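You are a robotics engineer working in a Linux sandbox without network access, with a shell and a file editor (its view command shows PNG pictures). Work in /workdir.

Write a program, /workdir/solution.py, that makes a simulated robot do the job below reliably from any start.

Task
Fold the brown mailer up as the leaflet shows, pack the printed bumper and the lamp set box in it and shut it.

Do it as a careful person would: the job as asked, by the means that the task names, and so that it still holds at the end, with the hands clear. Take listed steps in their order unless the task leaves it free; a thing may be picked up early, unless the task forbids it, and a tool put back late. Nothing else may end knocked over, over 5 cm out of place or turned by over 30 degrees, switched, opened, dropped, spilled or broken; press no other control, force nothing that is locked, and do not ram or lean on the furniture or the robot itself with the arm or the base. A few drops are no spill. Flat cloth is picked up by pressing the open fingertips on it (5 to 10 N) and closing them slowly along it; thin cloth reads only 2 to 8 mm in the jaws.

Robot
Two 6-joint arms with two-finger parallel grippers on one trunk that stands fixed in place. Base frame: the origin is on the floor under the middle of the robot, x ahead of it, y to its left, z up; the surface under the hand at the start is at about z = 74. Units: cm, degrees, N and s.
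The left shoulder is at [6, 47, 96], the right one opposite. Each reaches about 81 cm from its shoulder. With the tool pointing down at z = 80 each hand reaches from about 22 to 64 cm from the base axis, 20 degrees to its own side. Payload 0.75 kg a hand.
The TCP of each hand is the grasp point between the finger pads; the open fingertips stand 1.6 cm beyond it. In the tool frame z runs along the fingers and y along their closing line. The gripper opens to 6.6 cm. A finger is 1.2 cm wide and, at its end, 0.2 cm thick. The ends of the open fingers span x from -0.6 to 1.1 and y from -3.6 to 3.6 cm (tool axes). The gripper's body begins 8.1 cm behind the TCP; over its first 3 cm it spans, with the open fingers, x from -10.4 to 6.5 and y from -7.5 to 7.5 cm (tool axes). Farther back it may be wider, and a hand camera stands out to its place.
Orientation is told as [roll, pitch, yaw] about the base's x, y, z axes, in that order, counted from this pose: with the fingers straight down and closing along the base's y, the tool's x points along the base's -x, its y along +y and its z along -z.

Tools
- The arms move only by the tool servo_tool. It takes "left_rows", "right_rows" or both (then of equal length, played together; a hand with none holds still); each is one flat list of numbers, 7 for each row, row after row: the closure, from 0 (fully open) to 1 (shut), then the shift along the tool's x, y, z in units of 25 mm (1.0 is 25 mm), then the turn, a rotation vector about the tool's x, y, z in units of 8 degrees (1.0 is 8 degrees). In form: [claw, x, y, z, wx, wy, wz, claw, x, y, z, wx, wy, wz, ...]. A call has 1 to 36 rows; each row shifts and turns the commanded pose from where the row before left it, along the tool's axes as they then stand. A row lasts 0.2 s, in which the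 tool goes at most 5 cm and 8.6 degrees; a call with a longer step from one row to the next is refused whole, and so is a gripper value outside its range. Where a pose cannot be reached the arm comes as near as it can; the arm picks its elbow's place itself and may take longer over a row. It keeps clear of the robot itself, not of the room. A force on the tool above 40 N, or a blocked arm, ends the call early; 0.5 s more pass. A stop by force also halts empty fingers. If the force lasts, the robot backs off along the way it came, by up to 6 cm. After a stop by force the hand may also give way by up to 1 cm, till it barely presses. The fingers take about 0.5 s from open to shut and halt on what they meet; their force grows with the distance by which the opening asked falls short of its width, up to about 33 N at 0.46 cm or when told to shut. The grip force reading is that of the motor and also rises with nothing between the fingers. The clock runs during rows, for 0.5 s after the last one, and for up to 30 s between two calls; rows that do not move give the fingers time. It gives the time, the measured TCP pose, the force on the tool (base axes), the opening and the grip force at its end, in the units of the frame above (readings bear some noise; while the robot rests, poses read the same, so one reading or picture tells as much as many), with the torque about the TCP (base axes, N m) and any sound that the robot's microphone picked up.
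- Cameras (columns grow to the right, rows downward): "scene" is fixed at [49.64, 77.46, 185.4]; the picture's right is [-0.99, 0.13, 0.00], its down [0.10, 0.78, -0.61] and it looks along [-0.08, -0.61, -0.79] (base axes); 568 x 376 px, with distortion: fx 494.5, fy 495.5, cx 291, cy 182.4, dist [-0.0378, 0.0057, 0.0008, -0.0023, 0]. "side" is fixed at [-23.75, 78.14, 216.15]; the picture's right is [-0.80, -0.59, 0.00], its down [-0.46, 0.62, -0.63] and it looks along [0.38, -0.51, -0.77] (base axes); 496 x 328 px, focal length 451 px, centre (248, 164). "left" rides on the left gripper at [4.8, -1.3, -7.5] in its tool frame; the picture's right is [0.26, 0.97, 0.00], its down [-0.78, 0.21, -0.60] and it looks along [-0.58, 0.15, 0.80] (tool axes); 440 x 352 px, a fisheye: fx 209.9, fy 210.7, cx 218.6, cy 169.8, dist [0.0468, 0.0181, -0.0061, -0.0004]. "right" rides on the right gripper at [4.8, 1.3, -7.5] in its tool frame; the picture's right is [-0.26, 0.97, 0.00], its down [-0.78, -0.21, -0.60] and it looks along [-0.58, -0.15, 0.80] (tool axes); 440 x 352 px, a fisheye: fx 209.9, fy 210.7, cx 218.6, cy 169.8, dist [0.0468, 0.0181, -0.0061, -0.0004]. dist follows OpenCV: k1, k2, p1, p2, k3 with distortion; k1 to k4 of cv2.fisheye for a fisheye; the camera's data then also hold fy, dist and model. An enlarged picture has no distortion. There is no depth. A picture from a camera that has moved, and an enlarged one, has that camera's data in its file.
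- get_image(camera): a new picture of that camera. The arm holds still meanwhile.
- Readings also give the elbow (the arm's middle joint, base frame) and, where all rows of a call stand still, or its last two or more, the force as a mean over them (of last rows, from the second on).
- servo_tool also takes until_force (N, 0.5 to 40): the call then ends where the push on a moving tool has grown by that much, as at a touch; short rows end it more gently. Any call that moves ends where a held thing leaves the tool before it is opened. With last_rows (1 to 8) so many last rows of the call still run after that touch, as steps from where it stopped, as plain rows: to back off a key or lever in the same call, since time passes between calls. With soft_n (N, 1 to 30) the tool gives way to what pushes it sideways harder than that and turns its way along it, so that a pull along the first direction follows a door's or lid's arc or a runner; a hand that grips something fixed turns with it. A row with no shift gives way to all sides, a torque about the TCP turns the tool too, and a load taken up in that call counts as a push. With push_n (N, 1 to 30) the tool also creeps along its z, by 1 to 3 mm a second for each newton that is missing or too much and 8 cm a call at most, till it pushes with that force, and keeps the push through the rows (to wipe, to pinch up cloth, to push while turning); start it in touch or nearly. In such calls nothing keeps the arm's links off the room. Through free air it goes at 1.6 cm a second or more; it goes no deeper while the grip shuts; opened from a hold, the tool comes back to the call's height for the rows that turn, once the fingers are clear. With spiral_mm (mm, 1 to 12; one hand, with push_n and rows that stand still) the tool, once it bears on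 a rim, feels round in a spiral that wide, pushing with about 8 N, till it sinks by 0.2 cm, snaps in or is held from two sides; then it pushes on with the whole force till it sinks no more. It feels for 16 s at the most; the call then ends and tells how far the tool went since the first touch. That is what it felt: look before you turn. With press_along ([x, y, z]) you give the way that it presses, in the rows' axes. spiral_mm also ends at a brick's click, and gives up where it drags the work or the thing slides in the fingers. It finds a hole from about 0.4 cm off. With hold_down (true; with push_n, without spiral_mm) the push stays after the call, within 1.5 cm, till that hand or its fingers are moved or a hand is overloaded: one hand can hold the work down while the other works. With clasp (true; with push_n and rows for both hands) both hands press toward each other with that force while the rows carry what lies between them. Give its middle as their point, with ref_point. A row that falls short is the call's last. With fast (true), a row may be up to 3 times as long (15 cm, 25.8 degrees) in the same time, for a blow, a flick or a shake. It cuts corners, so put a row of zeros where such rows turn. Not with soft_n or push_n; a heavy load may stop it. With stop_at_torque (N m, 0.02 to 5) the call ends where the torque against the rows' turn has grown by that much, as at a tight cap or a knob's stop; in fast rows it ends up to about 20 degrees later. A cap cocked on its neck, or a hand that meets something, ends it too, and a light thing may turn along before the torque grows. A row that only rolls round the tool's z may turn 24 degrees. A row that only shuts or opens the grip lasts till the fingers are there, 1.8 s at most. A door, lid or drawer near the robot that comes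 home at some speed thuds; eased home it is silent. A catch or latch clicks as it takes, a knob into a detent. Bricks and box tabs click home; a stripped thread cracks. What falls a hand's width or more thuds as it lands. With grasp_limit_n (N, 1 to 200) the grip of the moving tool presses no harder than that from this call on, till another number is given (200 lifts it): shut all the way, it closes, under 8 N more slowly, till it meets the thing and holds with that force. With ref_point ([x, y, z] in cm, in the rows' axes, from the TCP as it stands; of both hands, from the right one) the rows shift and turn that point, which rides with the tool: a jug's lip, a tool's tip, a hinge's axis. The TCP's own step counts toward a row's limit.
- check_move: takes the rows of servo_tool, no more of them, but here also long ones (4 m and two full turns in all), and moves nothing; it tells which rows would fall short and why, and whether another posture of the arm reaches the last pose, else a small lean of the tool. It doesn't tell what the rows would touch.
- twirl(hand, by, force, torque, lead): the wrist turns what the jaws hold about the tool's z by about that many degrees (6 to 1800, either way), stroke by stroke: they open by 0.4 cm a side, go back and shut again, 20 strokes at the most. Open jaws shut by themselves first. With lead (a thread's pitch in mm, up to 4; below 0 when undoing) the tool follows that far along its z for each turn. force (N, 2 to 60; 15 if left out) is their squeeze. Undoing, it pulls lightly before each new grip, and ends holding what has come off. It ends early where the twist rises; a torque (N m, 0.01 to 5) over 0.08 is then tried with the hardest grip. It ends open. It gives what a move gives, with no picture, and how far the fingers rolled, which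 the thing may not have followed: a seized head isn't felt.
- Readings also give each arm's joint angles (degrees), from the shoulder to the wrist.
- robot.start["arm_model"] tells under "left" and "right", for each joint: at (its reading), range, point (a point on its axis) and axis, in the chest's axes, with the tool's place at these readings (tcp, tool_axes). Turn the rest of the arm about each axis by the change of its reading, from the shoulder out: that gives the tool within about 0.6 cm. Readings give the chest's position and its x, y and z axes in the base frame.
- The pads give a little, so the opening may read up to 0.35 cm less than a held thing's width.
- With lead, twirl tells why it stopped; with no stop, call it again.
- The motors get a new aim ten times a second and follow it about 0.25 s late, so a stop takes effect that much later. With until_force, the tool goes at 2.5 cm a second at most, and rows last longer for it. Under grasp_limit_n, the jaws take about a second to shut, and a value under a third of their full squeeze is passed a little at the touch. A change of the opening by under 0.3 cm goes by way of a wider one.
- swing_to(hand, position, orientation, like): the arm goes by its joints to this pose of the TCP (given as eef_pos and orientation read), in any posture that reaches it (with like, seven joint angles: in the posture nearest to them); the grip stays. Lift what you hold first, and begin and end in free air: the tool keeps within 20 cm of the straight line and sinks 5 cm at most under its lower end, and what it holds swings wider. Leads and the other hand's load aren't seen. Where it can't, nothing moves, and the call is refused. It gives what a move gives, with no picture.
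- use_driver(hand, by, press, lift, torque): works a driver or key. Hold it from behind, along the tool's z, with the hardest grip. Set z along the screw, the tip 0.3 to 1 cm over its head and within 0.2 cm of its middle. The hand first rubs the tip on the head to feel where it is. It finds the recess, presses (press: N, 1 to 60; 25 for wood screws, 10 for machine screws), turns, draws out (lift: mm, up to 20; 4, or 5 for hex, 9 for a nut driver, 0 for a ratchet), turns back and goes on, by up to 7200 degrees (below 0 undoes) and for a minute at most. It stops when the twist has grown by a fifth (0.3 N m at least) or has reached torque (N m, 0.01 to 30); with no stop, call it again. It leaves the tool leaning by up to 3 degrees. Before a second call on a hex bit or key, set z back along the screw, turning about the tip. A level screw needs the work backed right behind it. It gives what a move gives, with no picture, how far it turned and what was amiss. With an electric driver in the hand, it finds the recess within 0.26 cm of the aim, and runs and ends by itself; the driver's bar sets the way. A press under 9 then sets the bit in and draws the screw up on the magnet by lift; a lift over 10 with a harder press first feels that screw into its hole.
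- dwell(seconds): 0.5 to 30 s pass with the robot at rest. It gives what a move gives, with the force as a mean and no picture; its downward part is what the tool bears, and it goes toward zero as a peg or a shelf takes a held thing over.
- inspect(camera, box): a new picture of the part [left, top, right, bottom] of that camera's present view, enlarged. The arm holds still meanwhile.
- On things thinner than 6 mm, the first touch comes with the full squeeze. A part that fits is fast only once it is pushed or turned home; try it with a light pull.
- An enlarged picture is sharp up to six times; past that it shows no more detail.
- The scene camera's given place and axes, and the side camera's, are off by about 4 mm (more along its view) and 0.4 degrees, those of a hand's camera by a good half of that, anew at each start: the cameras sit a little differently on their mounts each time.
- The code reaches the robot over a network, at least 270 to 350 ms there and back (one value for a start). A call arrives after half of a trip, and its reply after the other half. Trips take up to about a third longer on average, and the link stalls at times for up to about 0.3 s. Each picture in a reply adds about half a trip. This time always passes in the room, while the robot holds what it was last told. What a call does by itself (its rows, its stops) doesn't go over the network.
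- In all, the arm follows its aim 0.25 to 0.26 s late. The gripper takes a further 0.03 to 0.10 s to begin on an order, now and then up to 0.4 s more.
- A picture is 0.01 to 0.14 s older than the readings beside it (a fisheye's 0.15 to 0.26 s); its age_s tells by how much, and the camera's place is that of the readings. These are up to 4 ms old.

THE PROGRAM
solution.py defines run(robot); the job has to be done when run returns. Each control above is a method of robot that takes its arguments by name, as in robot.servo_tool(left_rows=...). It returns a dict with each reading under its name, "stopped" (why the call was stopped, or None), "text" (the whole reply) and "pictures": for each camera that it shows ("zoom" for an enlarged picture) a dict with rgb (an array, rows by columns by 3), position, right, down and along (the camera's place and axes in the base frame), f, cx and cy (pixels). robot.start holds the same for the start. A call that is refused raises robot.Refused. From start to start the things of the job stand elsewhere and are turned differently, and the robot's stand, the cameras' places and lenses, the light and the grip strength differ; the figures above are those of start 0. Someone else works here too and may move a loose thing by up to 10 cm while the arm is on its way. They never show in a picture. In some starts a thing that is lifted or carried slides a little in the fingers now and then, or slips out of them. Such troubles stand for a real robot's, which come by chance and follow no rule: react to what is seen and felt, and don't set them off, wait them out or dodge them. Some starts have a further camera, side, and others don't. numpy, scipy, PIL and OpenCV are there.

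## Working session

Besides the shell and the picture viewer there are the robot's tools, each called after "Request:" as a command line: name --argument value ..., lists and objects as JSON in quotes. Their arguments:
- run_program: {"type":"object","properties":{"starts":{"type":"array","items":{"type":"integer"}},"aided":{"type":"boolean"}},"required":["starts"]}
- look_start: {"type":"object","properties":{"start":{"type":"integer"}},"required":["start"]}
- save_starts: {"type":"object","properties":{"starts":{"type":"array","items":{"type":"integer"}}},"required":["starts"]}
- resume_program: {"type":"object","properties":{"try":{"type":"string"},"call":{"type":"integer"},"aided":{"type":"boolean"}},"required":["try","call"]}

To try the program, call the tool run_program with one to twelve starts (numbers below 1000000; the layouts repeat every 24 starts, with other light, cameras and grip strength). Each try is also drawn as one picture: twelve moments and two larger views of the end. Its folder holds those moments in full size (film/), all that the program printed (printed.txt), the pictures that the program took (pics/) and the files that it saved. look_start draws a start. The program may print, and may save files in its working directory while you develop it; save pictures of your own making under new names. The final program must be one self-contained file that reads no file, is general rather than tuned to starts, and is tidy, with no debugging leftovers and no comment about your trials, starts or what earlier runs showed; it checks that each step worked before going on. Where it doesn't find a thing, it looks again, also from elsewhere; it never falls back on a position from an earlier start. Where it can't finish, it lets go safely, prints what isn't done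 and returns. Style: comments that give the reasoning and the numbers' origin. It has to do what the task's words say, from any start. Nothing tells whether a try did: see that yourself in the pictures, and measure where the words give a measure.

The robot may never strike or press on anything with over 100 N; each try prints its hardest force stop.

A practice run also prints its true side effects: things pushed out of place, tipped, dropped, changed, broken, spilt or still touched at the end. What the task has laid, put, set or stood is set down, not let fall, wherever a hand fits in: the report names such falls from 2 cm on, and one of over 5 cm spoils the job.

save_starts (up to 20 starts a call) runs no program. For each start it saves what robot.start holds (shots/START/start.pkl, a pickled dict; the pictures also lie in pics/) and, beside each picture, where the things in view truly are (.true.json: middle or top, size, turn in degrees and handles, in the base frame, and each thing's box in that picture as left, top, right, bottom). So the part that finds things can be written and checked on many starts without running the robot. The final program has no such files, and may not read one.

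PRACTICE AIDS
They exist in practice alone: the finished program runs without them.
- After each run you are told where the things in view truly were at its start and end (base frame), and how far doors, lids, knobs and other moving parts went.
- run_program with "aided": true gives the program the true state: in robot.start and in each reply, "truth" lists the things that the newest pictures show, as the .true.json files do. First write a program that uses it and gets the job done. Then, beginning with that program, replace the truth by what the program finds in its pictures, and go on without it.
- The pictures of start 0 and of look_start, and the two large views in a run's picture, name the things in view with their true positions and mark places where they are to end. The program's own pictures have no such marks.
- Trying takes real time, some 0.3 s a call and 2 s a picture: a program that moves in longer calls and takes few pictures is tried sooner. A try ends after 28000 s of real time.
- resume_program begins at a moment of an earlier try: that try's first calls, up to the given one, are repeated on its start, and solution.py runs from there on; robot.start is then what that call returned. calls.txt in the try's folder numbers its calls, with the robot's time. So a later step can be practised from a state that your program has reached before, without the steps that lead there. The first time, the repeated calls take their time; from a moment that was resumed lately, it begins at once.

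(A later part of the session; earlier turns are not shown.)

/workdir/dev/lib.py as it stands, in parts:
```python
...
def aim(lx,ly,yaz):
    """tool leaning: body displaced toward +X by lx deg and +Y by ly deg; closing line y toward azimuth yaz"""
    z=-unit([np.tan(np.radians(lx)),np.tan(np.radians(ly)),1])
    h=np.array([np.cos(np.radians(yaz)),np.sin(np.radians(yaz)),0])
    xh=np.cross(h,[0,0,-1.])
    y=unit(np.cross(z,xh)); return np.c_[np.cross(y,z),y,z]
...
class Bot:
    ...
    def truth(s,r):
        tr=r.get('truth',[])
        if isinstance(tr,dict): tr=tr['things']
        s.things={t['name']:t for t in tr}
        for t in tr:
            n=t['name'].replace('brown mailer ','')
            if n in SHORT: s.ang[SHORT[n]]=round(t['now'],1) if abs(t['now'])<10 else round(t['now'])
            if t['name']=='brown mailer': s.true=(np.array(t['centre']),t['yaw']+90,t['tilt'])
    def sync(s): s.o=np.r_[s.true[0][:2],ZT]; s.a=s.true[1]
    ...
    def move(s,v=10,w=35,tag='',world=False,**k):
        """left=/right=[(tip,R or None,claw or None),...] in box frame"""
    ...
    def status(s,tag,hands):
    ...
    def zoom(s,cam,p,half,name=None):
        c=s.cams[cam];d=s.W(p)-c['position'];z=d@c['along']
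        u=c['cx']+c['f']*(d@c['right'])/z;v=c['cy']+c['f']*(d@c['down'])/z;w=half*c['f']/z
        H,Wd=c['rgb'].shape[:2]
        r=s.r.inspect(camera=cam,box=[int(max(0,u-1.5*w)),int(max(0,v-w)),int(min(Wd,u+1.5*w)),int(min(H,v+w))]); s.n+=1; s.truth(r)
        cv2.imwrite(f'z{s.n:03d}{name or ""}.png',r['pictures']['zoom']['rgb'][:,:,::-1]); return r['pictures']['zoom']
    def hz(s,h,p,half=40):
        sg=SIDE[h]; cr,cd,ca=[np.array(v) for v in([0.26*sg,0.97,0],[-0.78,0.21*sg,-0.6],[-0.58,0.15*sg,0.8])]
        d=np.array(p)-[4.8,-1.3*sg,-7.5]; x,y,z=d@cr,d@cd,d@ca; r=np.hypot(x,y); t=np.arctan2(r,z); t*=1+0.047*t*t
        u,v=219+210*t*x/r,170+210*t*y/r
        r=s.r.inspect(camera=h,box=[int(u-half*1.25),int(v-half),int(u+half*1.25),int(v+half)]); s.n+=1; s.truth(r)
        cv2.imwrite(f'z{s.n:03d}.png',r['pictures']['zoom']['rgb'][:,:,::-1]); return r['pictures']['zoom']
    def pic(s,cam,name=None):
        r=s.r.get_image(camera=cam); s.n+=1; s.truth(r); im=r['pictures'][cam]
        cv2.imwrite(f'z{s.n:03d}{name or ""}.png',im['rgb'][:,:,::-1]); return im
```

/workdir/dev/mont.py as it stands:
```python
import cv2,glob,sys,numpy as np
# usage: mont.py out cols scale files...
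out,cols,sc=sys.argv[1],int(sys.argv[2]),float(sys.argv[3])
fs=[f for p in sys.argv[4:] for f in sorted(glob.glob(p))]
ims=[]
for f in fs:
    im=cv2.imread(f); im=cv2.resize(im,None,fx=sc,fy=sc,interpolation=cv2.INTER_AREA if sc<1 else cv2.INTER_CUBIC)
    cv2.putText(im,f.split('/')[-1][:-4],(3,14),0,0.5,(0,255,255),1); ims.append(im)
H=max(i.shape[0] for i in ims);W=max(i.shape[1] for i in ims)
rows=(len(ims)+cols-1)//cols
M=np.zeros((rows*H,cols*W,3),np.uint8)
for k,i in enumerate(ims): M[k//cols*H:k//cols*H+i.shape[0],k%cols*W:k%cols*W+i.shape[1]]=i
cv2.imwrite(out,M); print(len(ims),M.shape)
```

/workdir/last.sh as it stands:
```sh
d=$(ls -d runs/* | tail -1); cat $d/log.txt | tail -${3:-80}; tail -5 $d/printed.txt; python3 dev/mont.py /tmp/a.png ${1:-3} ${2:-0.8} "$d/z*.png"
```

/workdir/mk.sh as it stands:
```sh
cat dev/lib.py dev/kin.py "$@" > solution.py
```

```bash
cd /workdir; sh last.sh 3 0.8
```

```text
1 app |l [2.3, 19.03, 9.98] e[-0.2, 0.29, -0.48] 0.8d F[-28, -1, -1] w6.6 |r [-2.05, -5.02, 11.78] e[-0.05, -0.02, -0.22] 0.6d F[1, -16, 1] w0.0 |box [0.0, 0.0] 0 t0 
2 down |l [2.48, 18.91, 1.11] e[-0.02, 0.17, -0.55] 0.9d F[6, -1, 5] w6.6 |r [-2.28, -5.03, 1.0] e[-0.28, -0.03, -0.2] 0.5d F[-1, 2, 5] w0.0 |box [0.0, 0.0] 0 t0 
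3 touch |l [2.42, 18.89, 0.61] e[-0.08, 0.16, 0.15] 0.9d F[15, 2, 14] w6.6 |r [-2.24, -5.0, 0.36] e[-0.24, -0.0, 0.06] 0.5d F[0, 1, 9] w0.0 |box [-0.1, 0.1] 0 t0 
clock: 8.8
left_eef_pos: [53.03, 14.73, 76.17]
left_orientation: [-8.7, 0.3, -31.4]
left_contact_force: [9.0, -5.9, 13.2]
left_mean force: [10.56, -5.35, 13.96]
left_torque: [0.82, 0.21, 0.07]
left_width: 6.6
left_grasp_force: 0.1
left_joint angles: [31.4, 59.4, 0.0, 50.5, 9.2, 70.7, -3.1]
left_elbow: [30.47, 31.97, 106.11]
right_eef_pos: [36.25, -3.32, 75.88]
right_orientation: [15.6, -0.2, -31.5]
right_contact_force: [-7.9, -10.9, 18.0]
right_mean force: [-9.14, -12.34, 17.76]
right_still pressing with: 15
right_torque: [-0.28, 0.23, 0.07]
right_width: 0.0
right_grasp_force: 24.5
right_joint angles: [55.0, 42.3, 0.0, 87.2, 1.4, 35.0, 85.3]
right_elbow: [20.04, -26.84, 114.28]
right joints allow a turn about the tool's z of: [90.0, -260.0]
chest position: [-0.07, -0.01, 96.0]
chest axes: [[1.0, 0.0, 0.0007], [0.0, 1.0, 0.0001], [-0.0007, -0.0001, 1.0]]
3 hold |r [-2.23, -4.61, 0.34] e[-0.23, 0.39, 0.04] 0.8d F[-1, -13, 18] w0.0 |box [-0.1, 0.1] 0 t0 
6 push21.4 |l [2.44, 18.9, 0.58] e[-0.06, 0.77, 0.22] 1.2d F[-11, 4, 12] w6.6 |box [-0.0, 0.4] 0 t0 
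7 push20.9 |l [2.48, 18.91, 0.56] e[-0.02, 1.27, 0.2] 1.6d F[-31, 7, 13] w6.6 |box [-0.0, 0.4] 0 t0 
8 push20.4 |l [2.55, 18.7, 0.52] e[0.05, 1.57, 0.16] 1.8d F[-28, 7, 13] w6.6 |box [-0.0, 0.6] 0 t0 
9 push19.9 |l [2.8, 18.4, 0.52] e[0.3, 1.77, 0.17] 2.1d F[-29, 9, 7] w6.6 |box [-0.0, 0.6] 0 t0 
10 push19.4 |l [2.85, 18.39, 0.5] e[0.35, 2.26, 0.14] 2.3d F[-14, 11, 11] w6.6 |box [-0.0, 0.6] 0 t0 
11 push18.9 |l [2.89, 18.37, 0.5] e[0.39, 2.74, 0.14] 2.5d F[-15, 12, 10] w6.6 |box [0.0, 0.5] 0 t0 
14 lift0.2 |l [2.89, 18.37, 0.5] e[0.39, 2.75, -0.16] 2.4d F[16, 12, -6] w6.6 |box [0.0, 0.5] 0 t0 
15 lift0.5 |l [2.83, 18.37, 0.55] e[0.33, 2.79, -0.41] 2.3d F[9, 12, -8] w6.6 |box [0.0, 0.5] 0 t0 
16 lift0.8 |l [2.8, 18.35, 0.83] e[0.3, 2.8, -0.43] 2.2d F[19, 13, -8] w6.6 |box [0.0, 0.5] 0 t0 Lo1.9
17 lift1.2 |l [2.82, 18.33, 1.32] e[0.32, 2.82, -0.34] 2.2d F[14, 12, -8] w6.6 |box [-0.0, 0.6] 0 t0 Lo3.6
18 lift1.8 |l [2.86, 18.13, 2.18] e[0.36, 2.68, -0.08] 2.4d F[23, 11, -5] w6.6 |box [0.0, 0.5] 0 t0 Li8.8 Lt8.4
19 lift2.5 |l [2.83, 17.82, 3.03] e[0.33, 2.44, 0.07] 1.9d F[-2, 11, -4] w6.6 |box [0.0, 0.5] 0 t0 Li13 Lt13
6 (704, 1362, 3)
```

View /tmp/a.png

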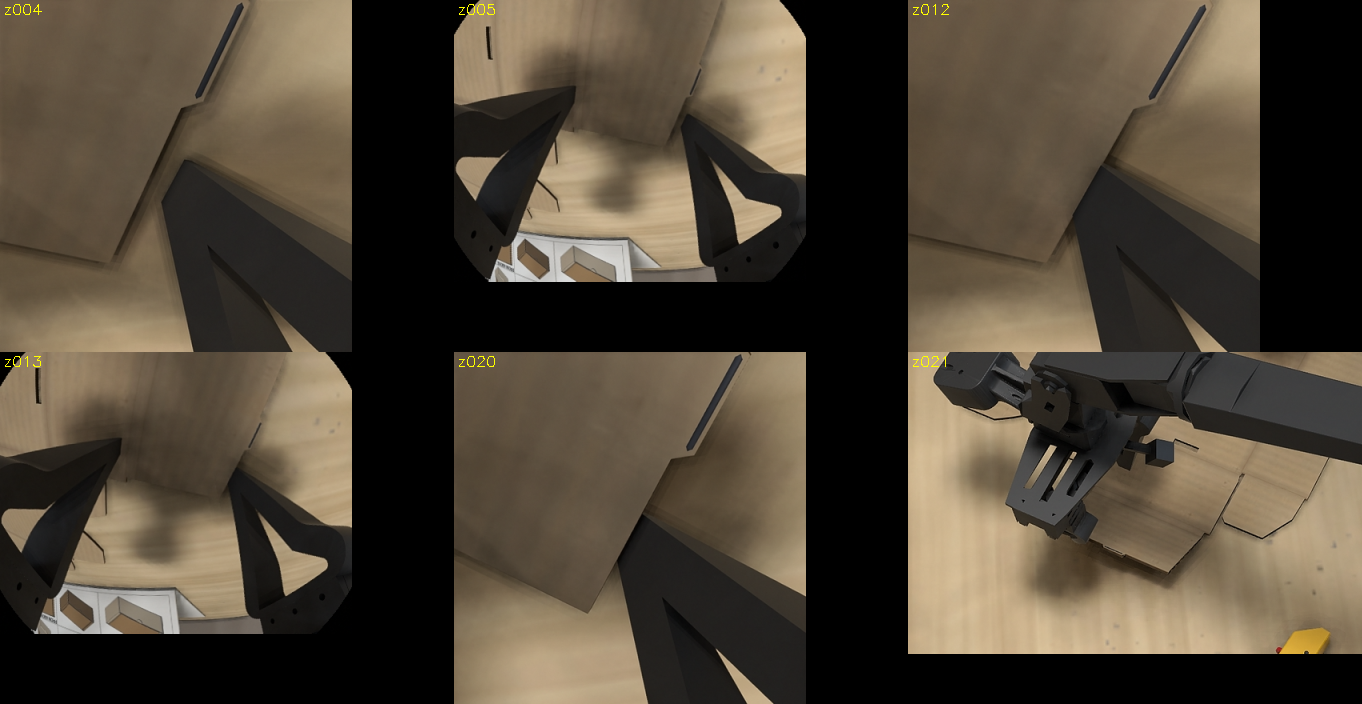

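```bash
cd /workdir
cat > dev/e1.py <<'E'
def run(robot):
    b=Bot(robot); b.sync()
    RH=aim(0,20,90)
    RL=aim(-8,0,180)
    y=RL[:,1]
    def L(p): return np.array(p)-3.3*y      # p = outer finger's inner tip
    Y=-5
    b.move(left=[((3.5,7,12),RH,1)],right=[(L((-12,Y,10)),RL,0)],v=20,tag='app')
    b.move(left=[((3.5,7,1.2),)],right=[(L((-12,Y,1.2)),)],v=8,tag='down')
    b.move(left=[((3.5,7,0.3),)],right=[(L((-12,Y,0.1)),)],v=1.5,tag='touch')
    r=robot.servo_tool(left_rows=[1,0,0,0,0,0,0]*8,push_n=15,hold_down=True); b.last=r; b.status('hold',['left'])
    b.pic('right')
    for X in(-11,-10,-9,-8.4):
        b.move(right=[(L((X,Y,0.0)),)],v=2,tag=f'push{X}')
    b.hz('right',(0.25,3.3,1.6),50)
    for f,d in((5,2.5),(10,2.5),(20,2.2),(30,1.8),(45,1.2),(60,0.7)):
        f=np.radians(f)
        b.move(right=[(L((-5.15-5.78*np.cos(f)+d,Y,5.78*np.sin(f))),)],v=2,tag=f'lift{np.degrees(f):.0f}')
    b.hz('right',(0.25,3.3,1.6),50)
    b.zoom('scene',(-5,0,0),14)
    for X,z in((-6.5,4.3),(-5.3,4.3),(-8,4.3),(-10,4.3),(-4,4.3),(-8,4.3),(-3,4.0),(-8,4),(-2,3.2),(-8,4)):
        b.move(right=[(L((X,Y,z)),)],v=3,tag=f'fold{X}')
    r=robot.dwell(seconds=20); b.truth(r); b.status('dwell',[])
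    r=robot.dwell(seconds=30); b.truth(r); b.status('dwell',[])
    b.zoom('scene',(-5,0,0),14)
E
sh mk.sh dev/e1.py
```

```text
(no output)
```

Request:
run_program --starts '[0]' --aided true

```text
start 0: the program ran to its end; ended at 101 s after 31 calls; force stops 0; side effects: mailer is still touched; picture: runs/019_start0/film.png
truly, at the start (base frame, cm): brown mailer middle [40.6, -0.1, 74.1], turned -122.0 degrees; printed bumper middle [41.0, 29.3, 74.8], turned 50.0 degrees; brown mailer inside top [40.9, -0.3, 74.3], turned -122.0 degrees; lamp set box middle [45.5, -32.8, 74.9], turned -176.0 degrees; brown mailer right back ear middle [41.6, -13.4, 74.1], turned to 0.0 degrees (shut 90.0, open 0.0); brown mailer right wall top middle [32.7, -12.8, 74.1], turned to -0.0 degrees (shut 90.0, open 0.0); brown mailer right inner wall middle [31.0, -15.5, 74.1], turned to -0.0 degrees (shut 90.0, open 0.0); brown mailer right outer wall middle [34.4, -10.0, 74.1], turned to -0.0 degrees (shut 90.0, open 0.0); brown mailer right lid wing middle [49.0, -16.8, 74.1], turned to 0.0 degrees (shut 90.0, open 0.0); brown mailer right front ear middle [28.2, -5.0, 74.1], turned to -0.0 degrees (shut 90.0, open 0.0); brown mailer back wall middle [47.4, -4.3, 74.1], turned to -0.0 degrees (shut 90.0, open 0.0); brown mailer lid middle [54.1, -8.5, 74.1], turned to -0.0 degrees (shut 90.0, open 0.0); brown mailer left front ear middle [39.5, 13.2, 74.1], turned to -0.0 degrees (shut 90.0, open 0.0); brown mailer front wall middle [33.8, 4.2, 74.1], turned to 0.0 degrees (shut 90.0, open 0.0); brown mailer tuck flap middle [60.5, -12.4, 74.1], turned to -0.0 degrees (shut 90.0, open 0.0); brown mailer left outer wall middle [46.8, 9.9, 74.1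], turned to -0.0 degrees (shut 90.0, open 0.0)
truly, at the end (base frame, cm): brown mailer middle [41.6, -1.6, 74.1], turned -119.0 degrees; printed bumper middle [41.0, 29.3, 74.8], turned 50.0 degrees; brown mailer inside top [42.0, -1.8, 74.3], turned -119.0 degrees; lamp set box middle [45.5, -32.8, 74.9], turned -176.0 degrees; brown mailer left back ear middle [53.7, 4.1, 74.2], turned to 0.1 degrees (shut 90.0, open 0.0); brown mailer left outer wall middle [47.3, 8.8, 74.2], turned to 0.1 degrees (shut 90.0, open 0.0); brown mailer front wall middle [34.6, 2.3, 74.2], turned to -0.0 degrees (shut 90.0, open 0.0); brown mailer left wall top middle [48.8, 11.6, 74.2], turned to -0.0 degrees (shut 90.0, open 0.0); brown mailer back wall middle [48.7, -5.4, 74.1], turned to 0.0 degrees (shut 90.0, open 0.0); brown mailer right front ear middle [29.6, -7.2, 74.2], turned to 0.0 degrees (shut 90.0, open 0.0); brown mailer left inner wall middle [50.3, 14.4, 74.2], turned to -0.0 degrees (shut 90.0, open 0.0); brown mailer left front ear middle [39.8, 11.6, 74.2], turned to 0.0 degrees (shut 90.0, open 0.0); brown mailer left lid wing middle [60.4, -0.6, 74.1], turned to 0.0 degrees (shut 90.0, open 0.0); brown mailer right outer wall middle [36.0, -11.9, 74.2], turned to 0.1 degrees (shut 90.0, open 0.0); brown mailer lid middle [55.6, -9.2, 74.2], turned to -0.0 degrees (shut 90.0, open 0.0); brown mailer right wall top middle [34.5, -14.7, 74.2], turned to -0.0 degrees (shut 90.0, open 0.0)
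truly, parts that move: brown mailer right back ear turns from 90 (shut) to 0 (open) degrees: 0 at the start, 0 to 0 on the way, 0 at the end; brown mailer right wall top turns from 90 (shut) to 0 (open) degrees: -0 at the start, -0 to -0 on the way, -0 at the end; brown mailer right inner wall turns from 90 (shut) to 0 (open) degrees: -0 at the start, -0 to -0 on the way, -0 at the end; brown mailer right outer wall turns from 90 (shut) to 0 (open) degrees: -0 at the start, -0 to 0.2 on the way, 0.1 at the end; brown mailer right lid wing turns from 90 (shut) to 0 (open) degrees: 0 at the start, 0 to 0 on the way, 0 at the end; brown mailer right front ear turns from 90 (shut) to 0 (open) degrees: -0 at the start, -0 to -0 on the way, 0 at the end; brown mailer back wall turns from 90 (shut) to 0 (open) degrees: -0 at the start, -0 to -0 on the way, 0 at the end; brown mailer lid turns from 90 (shut) to 0 (open) degrees: -0 at the start, -0 to -0 on the way, -0 at the end
```

```bash
cd /workdir; sh last.sh 3 0.8
```

```text
1 app |l [3.26, 7.22, 11.53] e[-0.24, 0.22, -0.47] 0.8d F[-32, 3, -2] w0.0 |r [-8.7, -5.0, 10.22] e[0.03, -0.0, -0.24] 0.8d F[4, -24, -1] w6.6 |box [0.0, 0.0] 0 t0 
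2 down |l [3.39, 7.22, 0.75] e[-0.11, 0.22, -0.45] 0.5d F[8, -1, 7] w0.0 |r [-8.66, -5.0, 1.3] e[0.07, -0.0, -0.36] 0.9d F[-1, 2, 5] w6.6 |box [0.0, 0.0] 0 t0 
3 touch |l [3.83, 7.08, 0.73] e[0.33, 0.08, 0.43] 0.7d F[-3, 2, 11] w0.0 |r [-8.67, -5.02, 0.7] e[0.06, -0.02, 0.14] 0.9d F[0, -3, 13] w6.6 |box [0.3, -0.1] 0 t0 
3 hold |l [4.22, 6.92, 0.71] e[0.72, -0.08, 0.41] 1.5d F[-10, 3, 18] w0.0 |box [0.3, -0.1] 0 t0 
5 push-11 |r [-8.64, -4.94, 0.65] e[-0.9, 0.06, 0.19] 1.4d F[-9, 18, 2] w6.6 |box [0.8, -0.3] 0 t0 
6 push-10 |r [-7.38, -4.83, 0.65] e[-0.65, 0.17, 0.2] 0.8d F[-8, 21, -1] w6.6 |box [0.8, -0.3] 0 t0 
7 push-9 |r [-6.41, -4.78, 0.64] e[-0.68, 0.22, 0.19] 0.8d F[-8, 22, -1] w6.6 |box [0.9, -0.3] 0 t0 
8 push-8.4 |r [-6.25, -4.82, 0.65] e[-1.12, 0.18, 0.19] 1.1d F[-9, 21, -2] w6.6 |box [0.9, -0.4] 1 t0 
10 lift5 |r [-5.83, -5.2, 0.68] e[-0.69, -0.2, -0.28] 1.1d F[-5, 9, -6] w6.6 |box [1.3, -0.5] 2 t0 
11 lift10 |r [-5.58, -5.4, 0.75] e[-0.5, -0.4, -0.71] 1.6d F[-4, 7, -8] w6.6 |box [1.5, -0.6] 3 t0 
12 lift20 |r [-4.94, -5.32, 1.8] e[0.18, -0.32, -0.63] 1.3d F[0, -3, -9] w6.6 |box [1.5, -0.6] 4 t0 
13 lift30 |r [-4.92, -5.06, 2.89] e[0.16, -0.06, -0.46] 0.8d F[-1, 4, -8] w6.6 |box [1.5, -0.6] 4 t0 
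14 lift45 |r [-4.57, -5.13, 4.02] e[0.2, -0.13, -0.53] 0.9d F[0, 0, -9] w6.6 |box [1.5, -0.6] 4 t0 
15 lift60 |r [-3.99, -5.14, 5.03] e[0.09, -0.14, -0.43] 1.0d F[0, 0, -9] w6.6 |box [1.5, -0.6] 4 t0 
18 fold-6.5 |r [-3.0, -5.13, 4.22] e[0.24, -0.13, -0.54] 0.6d F[1, -8, 3] w6.6 |box [1.5, -0.6] 4 t0 
19 fold-5.3 |r [-1.71, -5.24, 4.16] e[0.32, -0.24, -0.6] 0.9d F[-1, -5, 0] w6.6 |box [1.5, -0.6] 4 t0 
20 fold-8 |r [-4.52, -5.11, 4.47] e[0.21, -0.11, -0.29] 0.8d F[2, -18, 2] w6.6 |box [1.5, -0.6] 4 t0 
21 fold-10 |r [-6.53, -5.05, 4.64] e[0.2, -0.05, -0.12] 0.9d F[3, -23, 2] w6.6 |box [1.5, -0.6] 4 t0 
22 fold-4 |r [-0.57, -5.18, 4.18] e[0.16, -0.18, -0.58] 0.9d F[0, 22, -4] w6.6 |box [1.5, -0.6] 4 t0 
23 fold-8 |r [-4.66, -5.07, 4.55] e[0.08, -0.07, -0.21] 0.6d F[3, -24, 2] w6.6 |box [1.6, -0.7] 4 t0 
24 fold-3 |r [0.47, -5.21, 3.98] e[0.21, -0.21, -0.48] 0.9d F[-2, -21, 3] w6.6 |box [1.6, -0.7] 4 t0 
25 fold-8 |r [-4.52, -5.02, 4.13] e[0.21, -0.02, -0.33] 0.8d F[2, -22, 2] w6.6 |box [1.6, -0.7] 4 t0 
26 fold-2 |r [1.55, -4.97, 3.49] e[0.28, 0.03, -0.17] 0.7d F[-1, -20, 4] w6.6 |box [1.6, -0.7] 4 t0 
27 fold-8 |r [-4.54, -5.16, 4.0] e[0.19, -0.16, -0.46] 0.9d F[1, -3, -8] w6.6 |box [1.6, -0.7] 4 t0 
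27 dwell |box [1.6, -0.7] 3 t0 
27 dwell |box [1.6, -0.7] 3 t0 
5 (704, 1362, 3)
```

View /tmp/a.png

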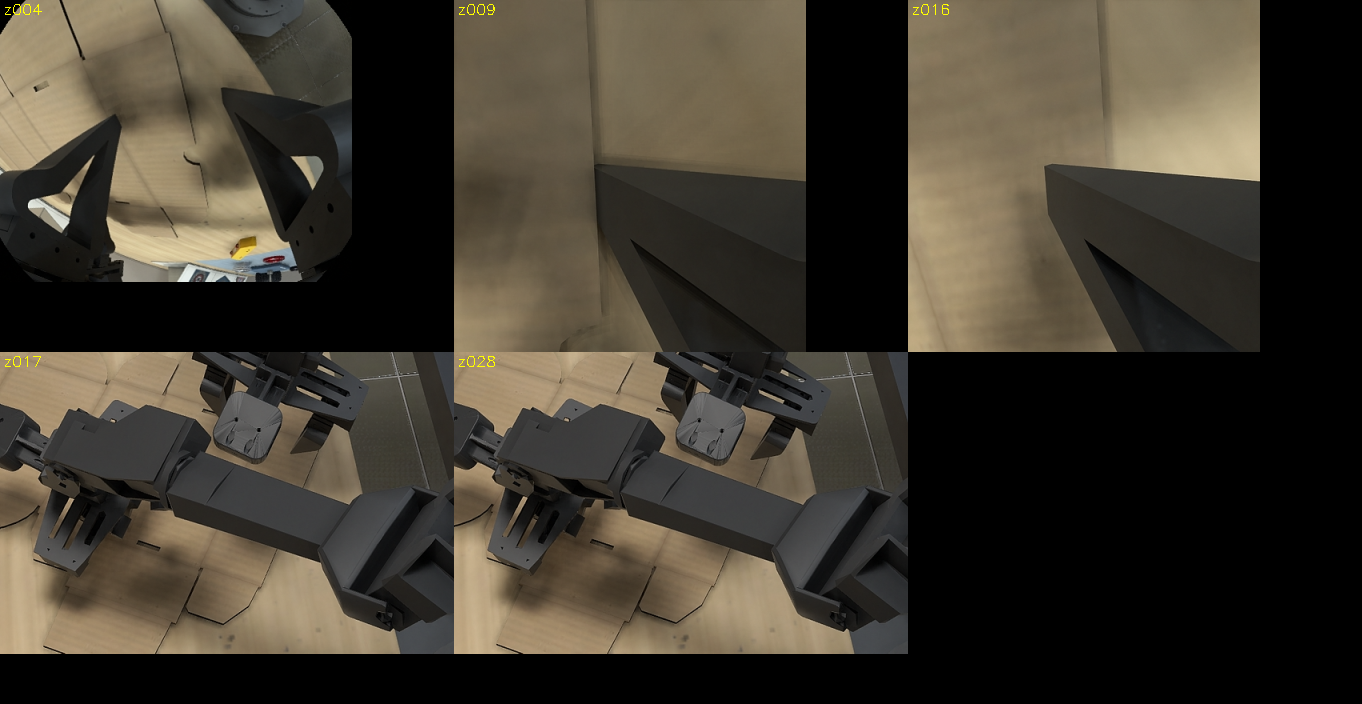

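```bash
cd /workdir; cat > dev/e1.py <<'E'
def run(robot):
    b=Bot(robot); b.sync()
    RH=aim(10,30,180)
    RL=aim(-8,-15,180)
    y=RL[:,1]
    def L(p): return np.array(p)-3.3*y      # p = outer finger's inner tip
    Y=-3
    RH=aim(15,25,0)
    H=np.array((1.5,3,0))
    b.move(left=[(H+(0,0,12),RH,1)],right=[(L((-12,Y,10)),RL,0)],v=20,tag='app')
    b.move(left=[(H+(0,0,1.5),)],right=[(L((-12,Y,1.4)),)],v=8,tag='down')
    b.move(left=[(H+(0,0,0.5),)],right=[(L((-12,Y,0.4)),)],v=1.5,tag='touch')
    b.move(left=[(H+(-0.3,0.6,-0.9),)],v=1.5,tag='press')
    b.pic('right')
    for X in(-11,-10,-9,-8.4):
        b.move(right=[(L((X,Y,0.2)),)],left=[(H+(-0.3-(X+11)*0.3,0.6,-0.9),)],v=2,tag=f'push{X}')
    b.hz('right',(0.25,3.3,1.6),50)
    for f,d in((5,2.5),(10,2.5),(20,2.2),(30,1.8),(45,1.2),(60,0.7)):
        f=np.radians(f)
        b.move(right=[(L((-5.15-5.78*np.cos(f)+d,Y,0.2+5.78*np.sin(f))),)],v=2,tag=f'lift{np.degrees(f):.0f}')
    b.hz('right',(0.25,3.3,1.6),50)
    b.zoom('scene',(-5,0,0),14)
    if b.ang['F']<10: return
    for X,z in((-6.5,4.3),(-5.3,4.3),(-8,4.3),(-10,4.3),(-4,4.3),(-8,4.3),(-3,4.0),(-8,4),(-2,3.2),(-8,4)):
        b.move(right=[(L((X,Y,z)),)],v=3,tag=f'fold{X}')
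    r=robot.dwell(seconds=20); b.truth(r); b.status('dwell',[])
    r=robot.dwell(seconds=30); b.truth(r); b.status('dwell',[])
    b.zoom('scene',(-5,0,0),14)
E
sh mk.sh dev/e1.py
```

```text
(no output)
```

Request:
run_program --starts '[0]' --aided true

```text
start 0: the program ran to its end; ended at 6 s after 2 calls; force stops 0; side effects: none; picture: runs/020_start0/film.png
truly, at the start (base frame, cm): brown mailer middle [40.6, -0.1, 74.1], turned -122.0 degrees; printed bumper middle [41.0, 29.3, 74.8], turned 50.0 degrees; brown mailer inside top [40.9, -0.3, 74.3], turned -122.0 degrees; lamp set box middle [45.5, -32.8, 74.9], turned -176.0 degrees; brown mailer right back ear middle [41.6, -13.4, 74.1], turned to 0.0 degrees (shut 90.0, open 0.0); brown mailer right wall top middle [32.7, -12.8, 74.1], turned to -0.0 degrees (shut 90.0, open 0.0); brown mailer right inner wall middle [31.0, -15.5, 74.1], turned to -0.0 degrees (shut 90.0, open 0.0); brown mailer right outer wall middle [34.4, -10.0, 74.1], turned to -0.0 degrees (shut 90.0, open 0.0); brown mailer right lid wing middle [49.0, -16.8, 74.1], turned to 0.0 degrees (shut 90.0, open 0.0); brown mailer right front ear middle [28.2, -5.0, 74.1], turned to -0.0 degrees (shut 90.0, open 0.0); brown mailer back wall middle [47.4, -4.3, 74.1], turned to -0.0 degrees (shut 90.0, open 0.0); brown mailer lid middle [54.1, -8.5, 74.1], turned to -0.0 degrees (shut 90.0, open 0.0); brown mailer left front ear middle [39.5, 13.2, 74.1], turned to -0.0 degrees (shut 90.0, open 0.0); brown mailer front wall middle [33.8, 4.2, 74.1], turned to 0.0 degrees (shut 90.0, open 0.0); brown mailer tuck flap middle [60.5, -12.4, 74.1], turned to -0.0 degrees (shut 90.0, open 0.0); brown mailer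 left outer wall middle [46.8, 9.9, 74.1], turned to -0.0 degrees (shut 90.0, open 0.0)
truly, at the end (base frame, cm): brown mailer middle [40.6, -0.1, 74.1], turned -122.0 degrees; printed bumper middle [41.0, 29.3, 74.8], turned 50.0 degrees; brown mailer inside top [40.9, -0.3, 74.3], turned -122.0 degrees; lamp set box middle [45.5, -32.8, 74.9], turned -176.0 degrees; brown mailer front wall middle [33.8, 4.2, 74.1], turned to 0.0 degrees (shut 90.0, open 0.0); brown mailer right front ear middle [28.2, -5.0, 74.1], turned to -0.0 degrees (shut 90.0, open 0.0); brown mailer back wall middle [47.4, -4.3, 74.1], turned to -0.0 degrees (shut 90.0, open 0.0); brown mailer left outer wall middle [46.8, 9.9, 74.1], turned to -0.0 degrees (shut 90.0, open 0.0); brown mailer left back ear middle [53.0, 4.9, 74.1], turned to 0.0 degrees (shut 90.0, open 0.0); brown mailer left front ear middle [39.5, 13.2, 74.1], turned to -0.0 degrees (shut 90.0, open 0.0); brown mailer left wall top middle [48.5, 12.7, 74.1], turned to -0.0 degrees (shut 90.0, open 0.0); brown mailer right outer wall middle [34.4, -10.0, 74.1], turned to -0.0 degrees (shut 90.0, open 0.0); brown mailer right wall top middle [32.7, -12.8, 74.1], turned to -0.0 degrees (shut 90.0, open 0.0); brown mailer left inner wall middle [50.1, 15.3, 74.1], turned to -0.0 degrees (shut 90.0, open 0.0); brown mailer lid middle [54.1, -8.5, 74.1], turned to -0.0 degrees (shut 90.0, open 0.0); brown mailer right back ear middle [41.6, -13.4, 74.1], turned to 0.0 degrees (shut 90.0, open 0.0)
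truly, parts that move: brown mailer right back ear turns from 90 (shut) to 0 (open) degrees: 0 at the start, 0 to 0 on the way, 0 at the end; brown mailer right wall top turns from 90 (shut) to 0 (open) degrees: -0 at the start, -0 to -0 on the way, -0 at the end; brown mailer right inner wall turns from 90 (shut) to 0 (open) degrees: -0 at the start, -0 to -0 on the way, -0 at the end; brown mailer right outer wall turns from 90 (shut) to 0 (open) degrees: -0 at the start, -0 to -0 on the way, -0 at the end; brown mailer right lid wing turns from 90 (shut) to 0 (open) degrees: 0 at the start, 0 to 0 on the way, 0 at the end; brown mailer right front ear turns from 90 (shut) to 0 (open) degrees: -0 at the start, -0 to -0 on the way, -0 at the end; brown mailer back wall turns from 90 (shut) to 0 (open) degrees: -0 at the start, -0 to -0 on the way, -0 at the end; brown mailer lid turns from 90 (shut) to 0 (open) degrees: -0 at the start, -0 to -0 on the way, -0 at the end
```

```bash
cd /workdir; sh last.sh 3 0.8
```

```text
   WARN app left 62.4 [ 41.  12.  12.   1.  80. -71.] [ 50.  70.  77.  28. 107.  43.]
1 app |l [-0.46, 3.41, 10.58] e[-1.96, 0.41, -1.42] 1.0d F[8, -2, 0] w0.0 |r [-8.63, -2.96, 10.22] e[0.1, 0.04, -0.24] 0.7d F[3, -19, 2] w6.6 |box [0.0, 0.0] 0 t0 
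   WARN down left 62.2 [ 41.  71.  12.  27.  98. -76.] [ 41.  80.  12.  27. 106. -72.]
2 down |l [0.41, 3.4, 8.02] e[-1.09, 0.4, 6.52] 1.0d F[4, -2, 5] w0.0 |r [-8.6, -3.23, 6.54] e[0.14, -0.23, 4.68] 0.7d F[-1, 3, 5] w6.6 |box [0.0, 0.0] 0 t0 
   STOP None ['left hand out of reach, approached as far as the arm can: row 3 (row 3: joint 2 at its end (1 is at the shoulder); short by 0.8 cm and 0.0 degrees)']Traceback (most recent call last):
  File "/workdir/dev/mont.py", line 9, in <module>
    H=max(i.shape[0] for i in ims);W=max(i.shape[1] for i in ims)
ValueError: max() iterable argument is empty
```

```bash
cd /workdir; python3 -c "
import json,glob
for s in range(24):
    T={}
    for f in glob.glob(f'shots/{s}/pics/*.true.json'):
        for t in json.load(open(f))['things']: T[t['name']]=t
    m=T['brown mailer']; g=lambda n:(T[n]['centre'][:2],T[n]['yaw']) if n in T else None
    print(s,m['centre'][:2],m['yaw']+90,g('printed bumper'),g('lamp set box'),[n for n in T if 'mailer' not in n and n not in('printed bumper','lamp set box')])
"
```

```text
0 [40.6, -0.1] -32.0 ([41.0, 29.3], 50.0) ([45.5, -32.8], -176.0) []
1 [35.4, -9.5] 19.0 ([38.8, 18.7], -49.0) ([40.6, -42.3], -35.0) []
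2 [38.2, -2.9] 32.0 ([42.0, 29.7], -71.0) ([54.5, -30.9], -32.0) []
3 [38.5, 1.7] 35.0 ([32.6, 30.7], 170.0) ([45.3, -28.2], 13.0) []
4 [38.9, 5.5] 64.0 ([23.0, 27.3], -154.0) ([37.7, -29.6], 47.0) []
5 [37.4, -5.8] -14.0 ([51.5, 25.8], -1.0) ([46.0, -27.3], -160.0) []
6 [37.9, 1.3] -6.0 ([34.1, 37.4], 142.0) ([33.4, -26.6], -78.0) []
7 [35.4, 0.2] 13.0 ([50.4, 33.4], 136.0) ([35.5, -34.4], -30.0) []
8 [32.1, 0.4] 8.0 ([38.3, 27.6], -68.0) ([27.7, -26.8], -139.0) []
9 [37.9, -11.2] 4.0 ([49.3, 27.1], 28.0) ([38.9, -43.6], 179.0) []
10 [31.7, 1.8] -27.0 ([53.8, 19.4], -78.0) ([34.3, -28.1], -163.0) ['brass weight ring', 'back rim half', 'wheel stand', 'axle nut']
11 [32.3, 1.4] -34.0 ([27.7, 26.2], 129.0) ([44.2, -27.2], -113.0) []
12 [34.9, -3.2] -21.0 ([41.5, 21.8], 5.0) ([31.8, -30.3], -34.0) []
13 [32.1, 2.6] -20.0 ([33.8, 30.9], 129.0) ([36.5, -24.6], 167.0) []
14 [35.6, -12.5] -10.0 ([40.7, 13.5], 171.0) ([53.9, -33.5], 38.0) []
15 [43.9, 8.3] 214.0 ([50.9, 31.4], 151.0) ([43.5, -33.7], 157.0) ['beadlock ring', 'front rim half', 'centre cap']
16 [35.7, -4.7] 13.0 ([40.4, 25.1], 143.0) ([45.6, -32.2], -17.0) []
17 [34.3, -2.3] 6.0 ([43.9, 26.1], 50.0) ([49.0, -30.9], -170.0) []
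18 [37.1, 3.1] 18.0 ([35.9, 35.3], -14.0) ([36.4, -25.1], -59.0) []
19 [46.2, 12.6] -86.0 ([43.4, 37.0], 115.0) ([57.8, -23.7], -38.0) []
20 [31.3, -2.0] 19.0 ([24.5, 24.6], -27.0) ([27.0, -28.6], 114.0) []
21 [34.4, 7.7] -3.0 ([42.8, 48.3], 20.0) ([38.8, -25.7], -124.0) []
22 [36.4, -5.0] 5.0 ([44.6, 24.8], -161.0) ([45.7, -35.9], 173.0) []
23 [34.7, 4.3] 256.0 ([30.8, 33.9], -56.0) ([34.0, -32.3], 17.0) []
```

Request:
run_program --starts '[6]' --aided true

```text
start 6: the program ran to its end; ended at 25 s after 18 calls; force stops 0; side effects: mailer is still touched; picture: runs/021_start6/film.png
truly, at the start (base frame, cm): brown mailer middle [37.9, 1.3, 74.1], turned -96.0 degrees; printed bumper middle [34.1, 37.4, 74.8], turned 142.0 degrees; brown mailer inside top [38.3, 1.2, 74.3], turned -96.0 degrees; lamp set box middle [33.4, -26.6, 74.9], turned -78.0 degrees; brown mailer right wall top middle [36.3, -13.6, 74.1], turned to -0.0 degrees (shut 90.0, open 0.0); brown mailer right outer wall middle [36.7, -10.4, 74.1], turned to -0.0 degrees (shut 90.0, open 0.0); brown mailer right inner wall middle [36.0, -16.7, 74.1], turned to -0.0 degrees (shut 90.0, open 0.0); brown mailer right front ear middle [28.9, -8.6, 74.1], turned to -0.0 degrees (shut 90.0, open 0.0); brown mailer left front ear middle [31.1, 12.8, 74.1], turned to -0.0 degrees (shut 90.0, open 0.0); brown mailer left wall top middle [39.4, 16.2, 74.1], turned to -0.0 degrees (shut 90.0, open 0.0); brown mailer left outer wall middle [39.1, 13.0, 74.1], turned to -0.0 degrees (shut 90.0, open 0.0); brown mailer left inner wall middle [39.7, 19.3, 74.1], turned to -0.0 degrees (shut 90.0, open 0.0); brown mailer right back ear middle [44.6, -10.2, 74.1], turned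 to 0.0 degrees (shut 90.0, open 0.0); brown mailer front wall middle [29.9, 2.1, 74.1], turned to 0.0 degrees (shut 90.0, open 0.0); brown mailer left back ear middle [46.9, 11.2, 74.1], turned to 0.0 degrees (shut 90.0, open 0.0); brown mailer back wall middle [45.9, 0.5, 74.1], turned to -0.0 degrees (shut 90.0, open 0.0)
truly, at the end (base frame, cm): brown mailer middle [38.8, 1.1, 74.1], turned -92.0 degrees; printed bumper middle [34.1, 37.4, 74.8], turned 142.0 degrees; brown mailer inside top [39.2, 1.1, 74.3], turned -92.0 degrees; lamp set box middle [33.4, -26.6, 74.9], turned -78.0 degrees; brown mailer front wall middle [30.8, 1.4, 74.1], turned to 0.0 degrees (shut 90.0, open 0.0); brown mailer left outer wall middle [39.2, 12.9, 74.2], turned to 0.1 degrees (shut 90.0, open 0.0); brown mailer back wall middle [46.9, 0.9, 74.1], turned to 0.0 degrees (shut 90.0, open 0.0); brown mailer left back ear middle [47.0, 11.6, 74.2], turned to 0.0 degrees (shut 90.0, open 0.0); brown mailer right front ear middle [30.5, -9.4, 74.2], turned to 0.0 degrees (shut 90.0, open 0.0); brown mailer left wall top middle [39.3, 16.1, 74.2], turned to -0.0 degrees (shut 90.0, open 0.0); brown mailer left front ear middle [31.2, 12.1, 74.2], turned to 0.0 degrees (shut 90.0, open 0.0); brown mailer right outer wall middle [38.4, -10.6, 74.2], turned to 0.0 degrees (shut 90.0, open 0.0); brown mailer left inner wall middle [39.4, 19.2, 74.2], turned to -0.0 degrees (shut 90.0, open 0.0); brown mailer right wall top middle [38.3, -13.9, 74.2], turned to -0.0 degrees (shut 90.0, open 0.0); brown mailer lid middle [54.7, 0.6, 74.2], turned to 0.1 degrees (shut 90.0, open 0.0); brown mailer left lid wing middle [55.1, 10.4, 74.2], turned to 0.0 degrees (shut 90.0, open 0.0)
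truly, parts that move: brown mailer right wall top turns from 90 (shut) to 0 (open) degrees: -0 at the start, -0 to -0 on the way, -0 at the end; brown mailer right outer wall turns from 90 (shut) to 0 (open) degrees: -0 at the start, -0 to -0 on the way, 0 at the end; brown mailer right inner wall turns from 90 (shut) to 0 (open) degrees: -0 at the start, -0 to -0 on the way, -0 at the end; brown mailer right front ear turns from 90 (shut) to 0 (open) degrees: -0 at the start, -0 to -0 on the way, 0 at the end; brown mailer left front ear turns from 90 (shut) to 0 (open) degrees: -0 at the start, -0 to -0 on the way, 0 at the end; brown mailer left wall top turns from 90 (shut) to 0 (open) degrees: -0 at the start, -0 to -0 on the way, -0 at the end; brown mailer left outer wall turns from 90 (shut) to 0 (open) degrees: -0 at the start, -0 to 0.1 on the way, 0.1 at the end; brown mailer left inner wall turns from 90 (shut) to 0 (open) degrees: -0 at the start, -0 to -0 on the way, -0 at the end
```

```bash
cd /workdir; sh last.sh 3 0.8
```

```text
1 app |l [1.46, 3.17, 11.72] e[-0.04, 0.17, -0.28] 0.6d F[-16, 11, 1] w0.0 |r [-8.83, -3.05, 10.03] e[-0.1, -0.05, -0.42] 0.2d F[1, 1, 5] w6.6 |box [0.0, 0.0] 0 t0 
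2 down |l [1.41, 3.16, 1.02] e[-0.09, 0.16, -0.48] 0.6d F[-8, 6, 5] w0.0 |r [-8.91, -3.06, 1.62] e[-0.17, -0.06, -0.23] 0.5d F[1, 3, 5] w6.6 |box [0.0, 0.0] 0 t0 
3 touch |l [1.67, 2.87, 0.88] e[0.17, -0.13, 0.38] 0.6d F[-14, 11, 12] w0.0 |r [-8.86, -3.12, 0.94] e[-0.13, -0.12, 0.09] 0.5d F[0, 0, 12] w6.6 |box [0.1, -0.3] 1 t0 
4 press |l [1.75, 2.84, 0.85] e[0.55, -0.76, 1.75] 2.0d F[9, -5, 21] w0.0 |box [0.1, -0.3] 1 t0 
6 push-11 |l [1.75, 2.84, 0.85] e[0.55, -0.76, 1.75] 2.0d F[8, -5, 21] w0.0 |r [-8.42, -2.81, 0.89] e[-0.69, 0.19, 0.23] 0.6d F[-11, -18, 11] w6.6 |box [0.1, -0.3] 1 t0 
7 push-10 |l [1.73, 2.85, 0.9] e[0.83, -0.75, 1.8] 2.6d F[7, -3, 4] w0.0 |r [-7.69, -2.66, 0.9] e[-0.95, 0.34, 0.24] 0.7d F[-15, -17, 10] w6.6 |box [0.1, -0.3] 1 t0 
8 push-9 |l [1.66, 2.96, 0.87] e[1.06, -0.64, 1.77] 2.5d F[20, -11, 3] w0.0 |r [-7.22, -2.58, 0.85] e[-1.49, 0.42, 0.19] 1.3d F[-17, -21, 13] w6.6 |box [0.2, -0.2] 1 t0 
9 push-8.4 |l [1.58, 3.08, 0.87] e[1.16, -0.52, 1.77] 2.5d F[19, -9, 5] w0.0 |r [-7.15, -2.52, 0.84] e[-2.02, 0.48, 0.18] 1.7d F[-21, -21, 15] w6.6 |box [0.2, -0.2] 1 t0 
11 lift5 |r [-6.67, -2.69, 0.85] e[-1.53, 0.31, -0.31] 1.6d F[-8, 0, -7] w6.6 |box [0.6, -0.0] 2 t0 
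12 lift10 |r [-6.46, -2.86, 0.96] e[-1.39, 0.14, -0.71] 1.7d F[-9, -2, -9] w6.6 |box [0.8, -0.0] 3 t0 F1.1
13 lift20 |r [-6.27, -3.05, 1.68] e[-1.15, -0.05, -0.96] 1.9d F[-6, -1, -12] w6.6 |box [0.9, -0.1] 4 t0 F8.2
14 lift30 |r [-5.06, -3.07, 3.23] e[0.03, -0.07, -0.32] 0.7d F[1, 2, -9] w6.6 |box [1.0, -0.1] 4 t0 
15 lift45 |r [-4.74, -3.05, 4.44] e[0.03, -0.05, -0.3] 0.7d F[-1, 0, -8] w6.6 |box [0.9, -0.1] 4 t0 
16 lift60 |r [-4.06, -3.12, 5.28] e[0.01, -0.12, -0.38] 0.8d F[-1, -1, -9] w6.6 |box [0.9, -0.1] 4 t0 
4 (704, 1362, 3)
```

```bash
cd /workdir; cat > dev/e1.py <<'E'
def run(robot):
    b=Bot(robot); b.sync()
    RL=aim(-8,-15,180)
    y=RL[:,1]
    def L(p): return np.array(p)-3.3*y      # p = outer finger's inner tip
    Y=-2.2
    RH=aim(15,25,0)
    H=np.array((1.5,1.5,0))
    b.move(left=[(H+(0,0,12),RH,1)],right=[(L((-12,Y,10)),RL,0)],v=20,tag='app')
    b.move(left=[(H+(0,0,1.8),)],right=[(L((-12,Y,1.4)),)],v=8,tag='down')
    b.move(left=[(H+(0,0,0.8),)],right=[(L((-12,Y,0.5)),)],v=1.5,tag='touch')
    b.move(left=[(H+(-0.5,0.8,-1.2),)],v=1.5,tag='press')
    b.pic('right')
    for X in(-10,-8.5,-7.5):
        b.move(right=[(L((X,Y,0.2)),)],left=[(H+(-0.5-(X+11)*0.3,0.8,-1.2),)],v=2,tag=f'push{X}')
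    b.hz('right',(0.25,3.3,1.6),50)
    for ff in(((5,3.4),(10,3.4)),((20,3.2),),((30,2.8),),((45,2.0),),((60,1.0),)):
        b.move(right=[(L((-5.15-5.78*np.cos(np.radians(f))+d,Y,0.2+5.78*np.sin(np.radians(f)))),) for f,d in ff],left=[(None,)],v=3,tag=f'lift{ff[-1][0]}')
    b.hz('right',(0.25,3.3,1.6),50)
    b.zoom('scene',(-5,0,0),14)
    if b.ang['F']<10: return
    for X,z in((-6.5,4.3),(-5.3,4.3),(-8,4.3),(-10,4.3),(-4,4.3),(-8,4.3),(-3,4.0),(-8,4),(-2,3.2),(-8,4)):
        b.move(right=[(L((X,Y,z)),)],v=3,tag=f'fold{X}')
    r=robot.dwell(seconds=20); b.truth(r); b.status('dwell',[])
    r=robot.dwell(seconds=30); b.truth(r); b.status('dwell',[])
    b.zoom('scene',(-5,0,0),14)
E
sh mk.sh dev/e1.py
```

```text
(no output)
```

Request:
run_program --starts '[6]' --aided true

```text
start 6: the program ran to its end; ended at 23 s after 16 calls; force stops 0; side effects: mailer is still touched; picture: runs/022_start6/film.png
truly, at the start (base frame, cm): brown mailer middle [37.9, 1.3, 74.1], turned -96.0 degrees; printed bumper middle [34.1, 37.4, 74.8], turned 142.0 degrees; brown mailer inside top [38.3, 1.2, 74.3], turned -96.0 degrees; lamp set box middle [33.4, -26.6, 74.9], turned -78.0 degrees; brown mailer right wall top middle [36.3, -13.6, 74.1], turned to -0.0 degrees (shut 90.0, open 0.0); brown mailer right outer wall middle [36.7, -10.4, 74.1], turned to -0.0 degrees (shut 90.0, open 0.0); brown mailer right inner wall middle [36.0, -16.7, 74.1], turned to -0.0 degrees (shut 90.0, open 0.0); brown mailer right front ear middle [28.9, -8.6, 74.1], turned to -0.0 degrees (shut 90.0, open 0.0); brown mailer left front ear middle [31.1, 12.8, 74.1], turned to -0.0 degrees (shut 90.0, open 0.0); brown mailer left wall top middle [39.4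, 16.2, 74.1], turned to -0.0 degrees (shut 90.0, open 0.0); brown mailer left outer wall middle [39.1, 13.0, 74.1], turned to -0.0 degrees (shut 90.0, open 0.0); brown mailer left inner wall middle [39.7, 19.3, 74.1], turned to -0.0 degrees (shut 90.0, open 0.0); brown mailer right back ear middle [44.6, -10.2, 74.1], turned to 0.0 degrees (shut 90.0, open 0.0); brown mailer front wall middle [29.9, 2.1, 74.1], turned to 0.0 degrees (shut 90.0, open 0.0); brown mailer left back ear middle [46.9, 11.2, 74.1], turned to 0.0 degrees (shut 90.0, open 0.0); brown mailer back wall middle [45.9, 0.5, 74.1], turned to -0.0 degrees (shut 90.0, open 0.0)
truly, at the end (base frame, cm): brown mailer middle [39.6, 1.2, 74.1], turned -91.0 degrees; printed bumper middle [34.1, 37.4, 74.8], turned 142.0 degrees; brown mailer inside top [40.0, 1.2, 74.3], turned -91.0 degrees; lamp set box middle [33.4, -26.6, 74.9], turned -78.0 degrees; brown mailer front wall middle [31.5, 1.4, 74.1], turned to 0.0 degrees (shut 90.0, open 0.0); brown mailer back wall middle [47.6, 1.0, 74.2], turned to 0.0 degrees (shut 90.0, open 0.0); brown mailer left outer wall middle [39.8, 13.0, 74.2], turned to 0.2 degrees (shut 90.0, open 0.0); brown mailer right front ear middle [31.4, -9.3, 74.2], turned to 0.0 degrees (shut 90.0, open 0.0); brown mailer left front ear middle [31.9, 12.1, 74.2], turned to 0.2 degrees (shut 90.0, open 0.0); brown mailer left back ear middle [47.7, 11.8, 74.2], turned to 0.2 degrees (shut 90.0, open 0.0); brown mailer left wall top middle [39.9, 16.2, 74.2], turned to -0.0 degrees (shut 90.0, open 0.0); brown mailer right outer wall middle [39.3, -10.5, 74.2], turned to 0.0 degrees (shut 90.0, open 0.0); brown mailer right back ear middle [47.2, -9.7, 74.2], turned to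 0.0 degrees (shut 90.0, open 0.0); brown mailer left inner wall middle [40.0, 19.3, 74.2], turned to -0.0 degrees (shut 90.0, open 0.0); brown mailer right wall top middle [39.2, -13.8, 74.2], turned to -0.0 degrees (shut 90.0, open 0.0); brown mailer lid middle [55.5, 0.9, 74.2], turned to 0.2 degrees (shut 90.0, open 0.0)
truly, parts that move: brown mailer right wall top turns from 90 (shut) to 0 (open) degrees: -0 at the start, -0 to -0 on the way, -0 at the end; brown mailer right outer wall turns from 90 (shut) to 0 (open) degrees: -0 at the start, -0 to 0.1 on the way, 0 at the end; brown mailer right inner wall turns from 90 (shut) to 0 (open) degrees: -0 at the start, -0 to -0 on the way, -0 at the end; brown mailer right front ear turns from 90 (shut) to 0 (open) degrees: -0 at the start, -0 to -0 on the way, 0 at the end; brown mailer left front ear turns from 90 (shut) to 0 (open) degrees: -0 at the start, -0 to 0.2 on the way, 0.2 at the end; brown mailer left wall top turns from 90 (shut) to 0 (open) degrees: -0 at the start, -0 to -0 on the way, -0 at the end; brown mailer left outer wall turns from 90 (shut) to 0 (open) degrees: -0 at the start, -0 to 0.2 on the way, 0.2 at the end; brown mailer left inner wall turns from 90 (shut) to 0 (open) degrees: -0 at the start, -0 to -0 on the way, -0 at the end
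```

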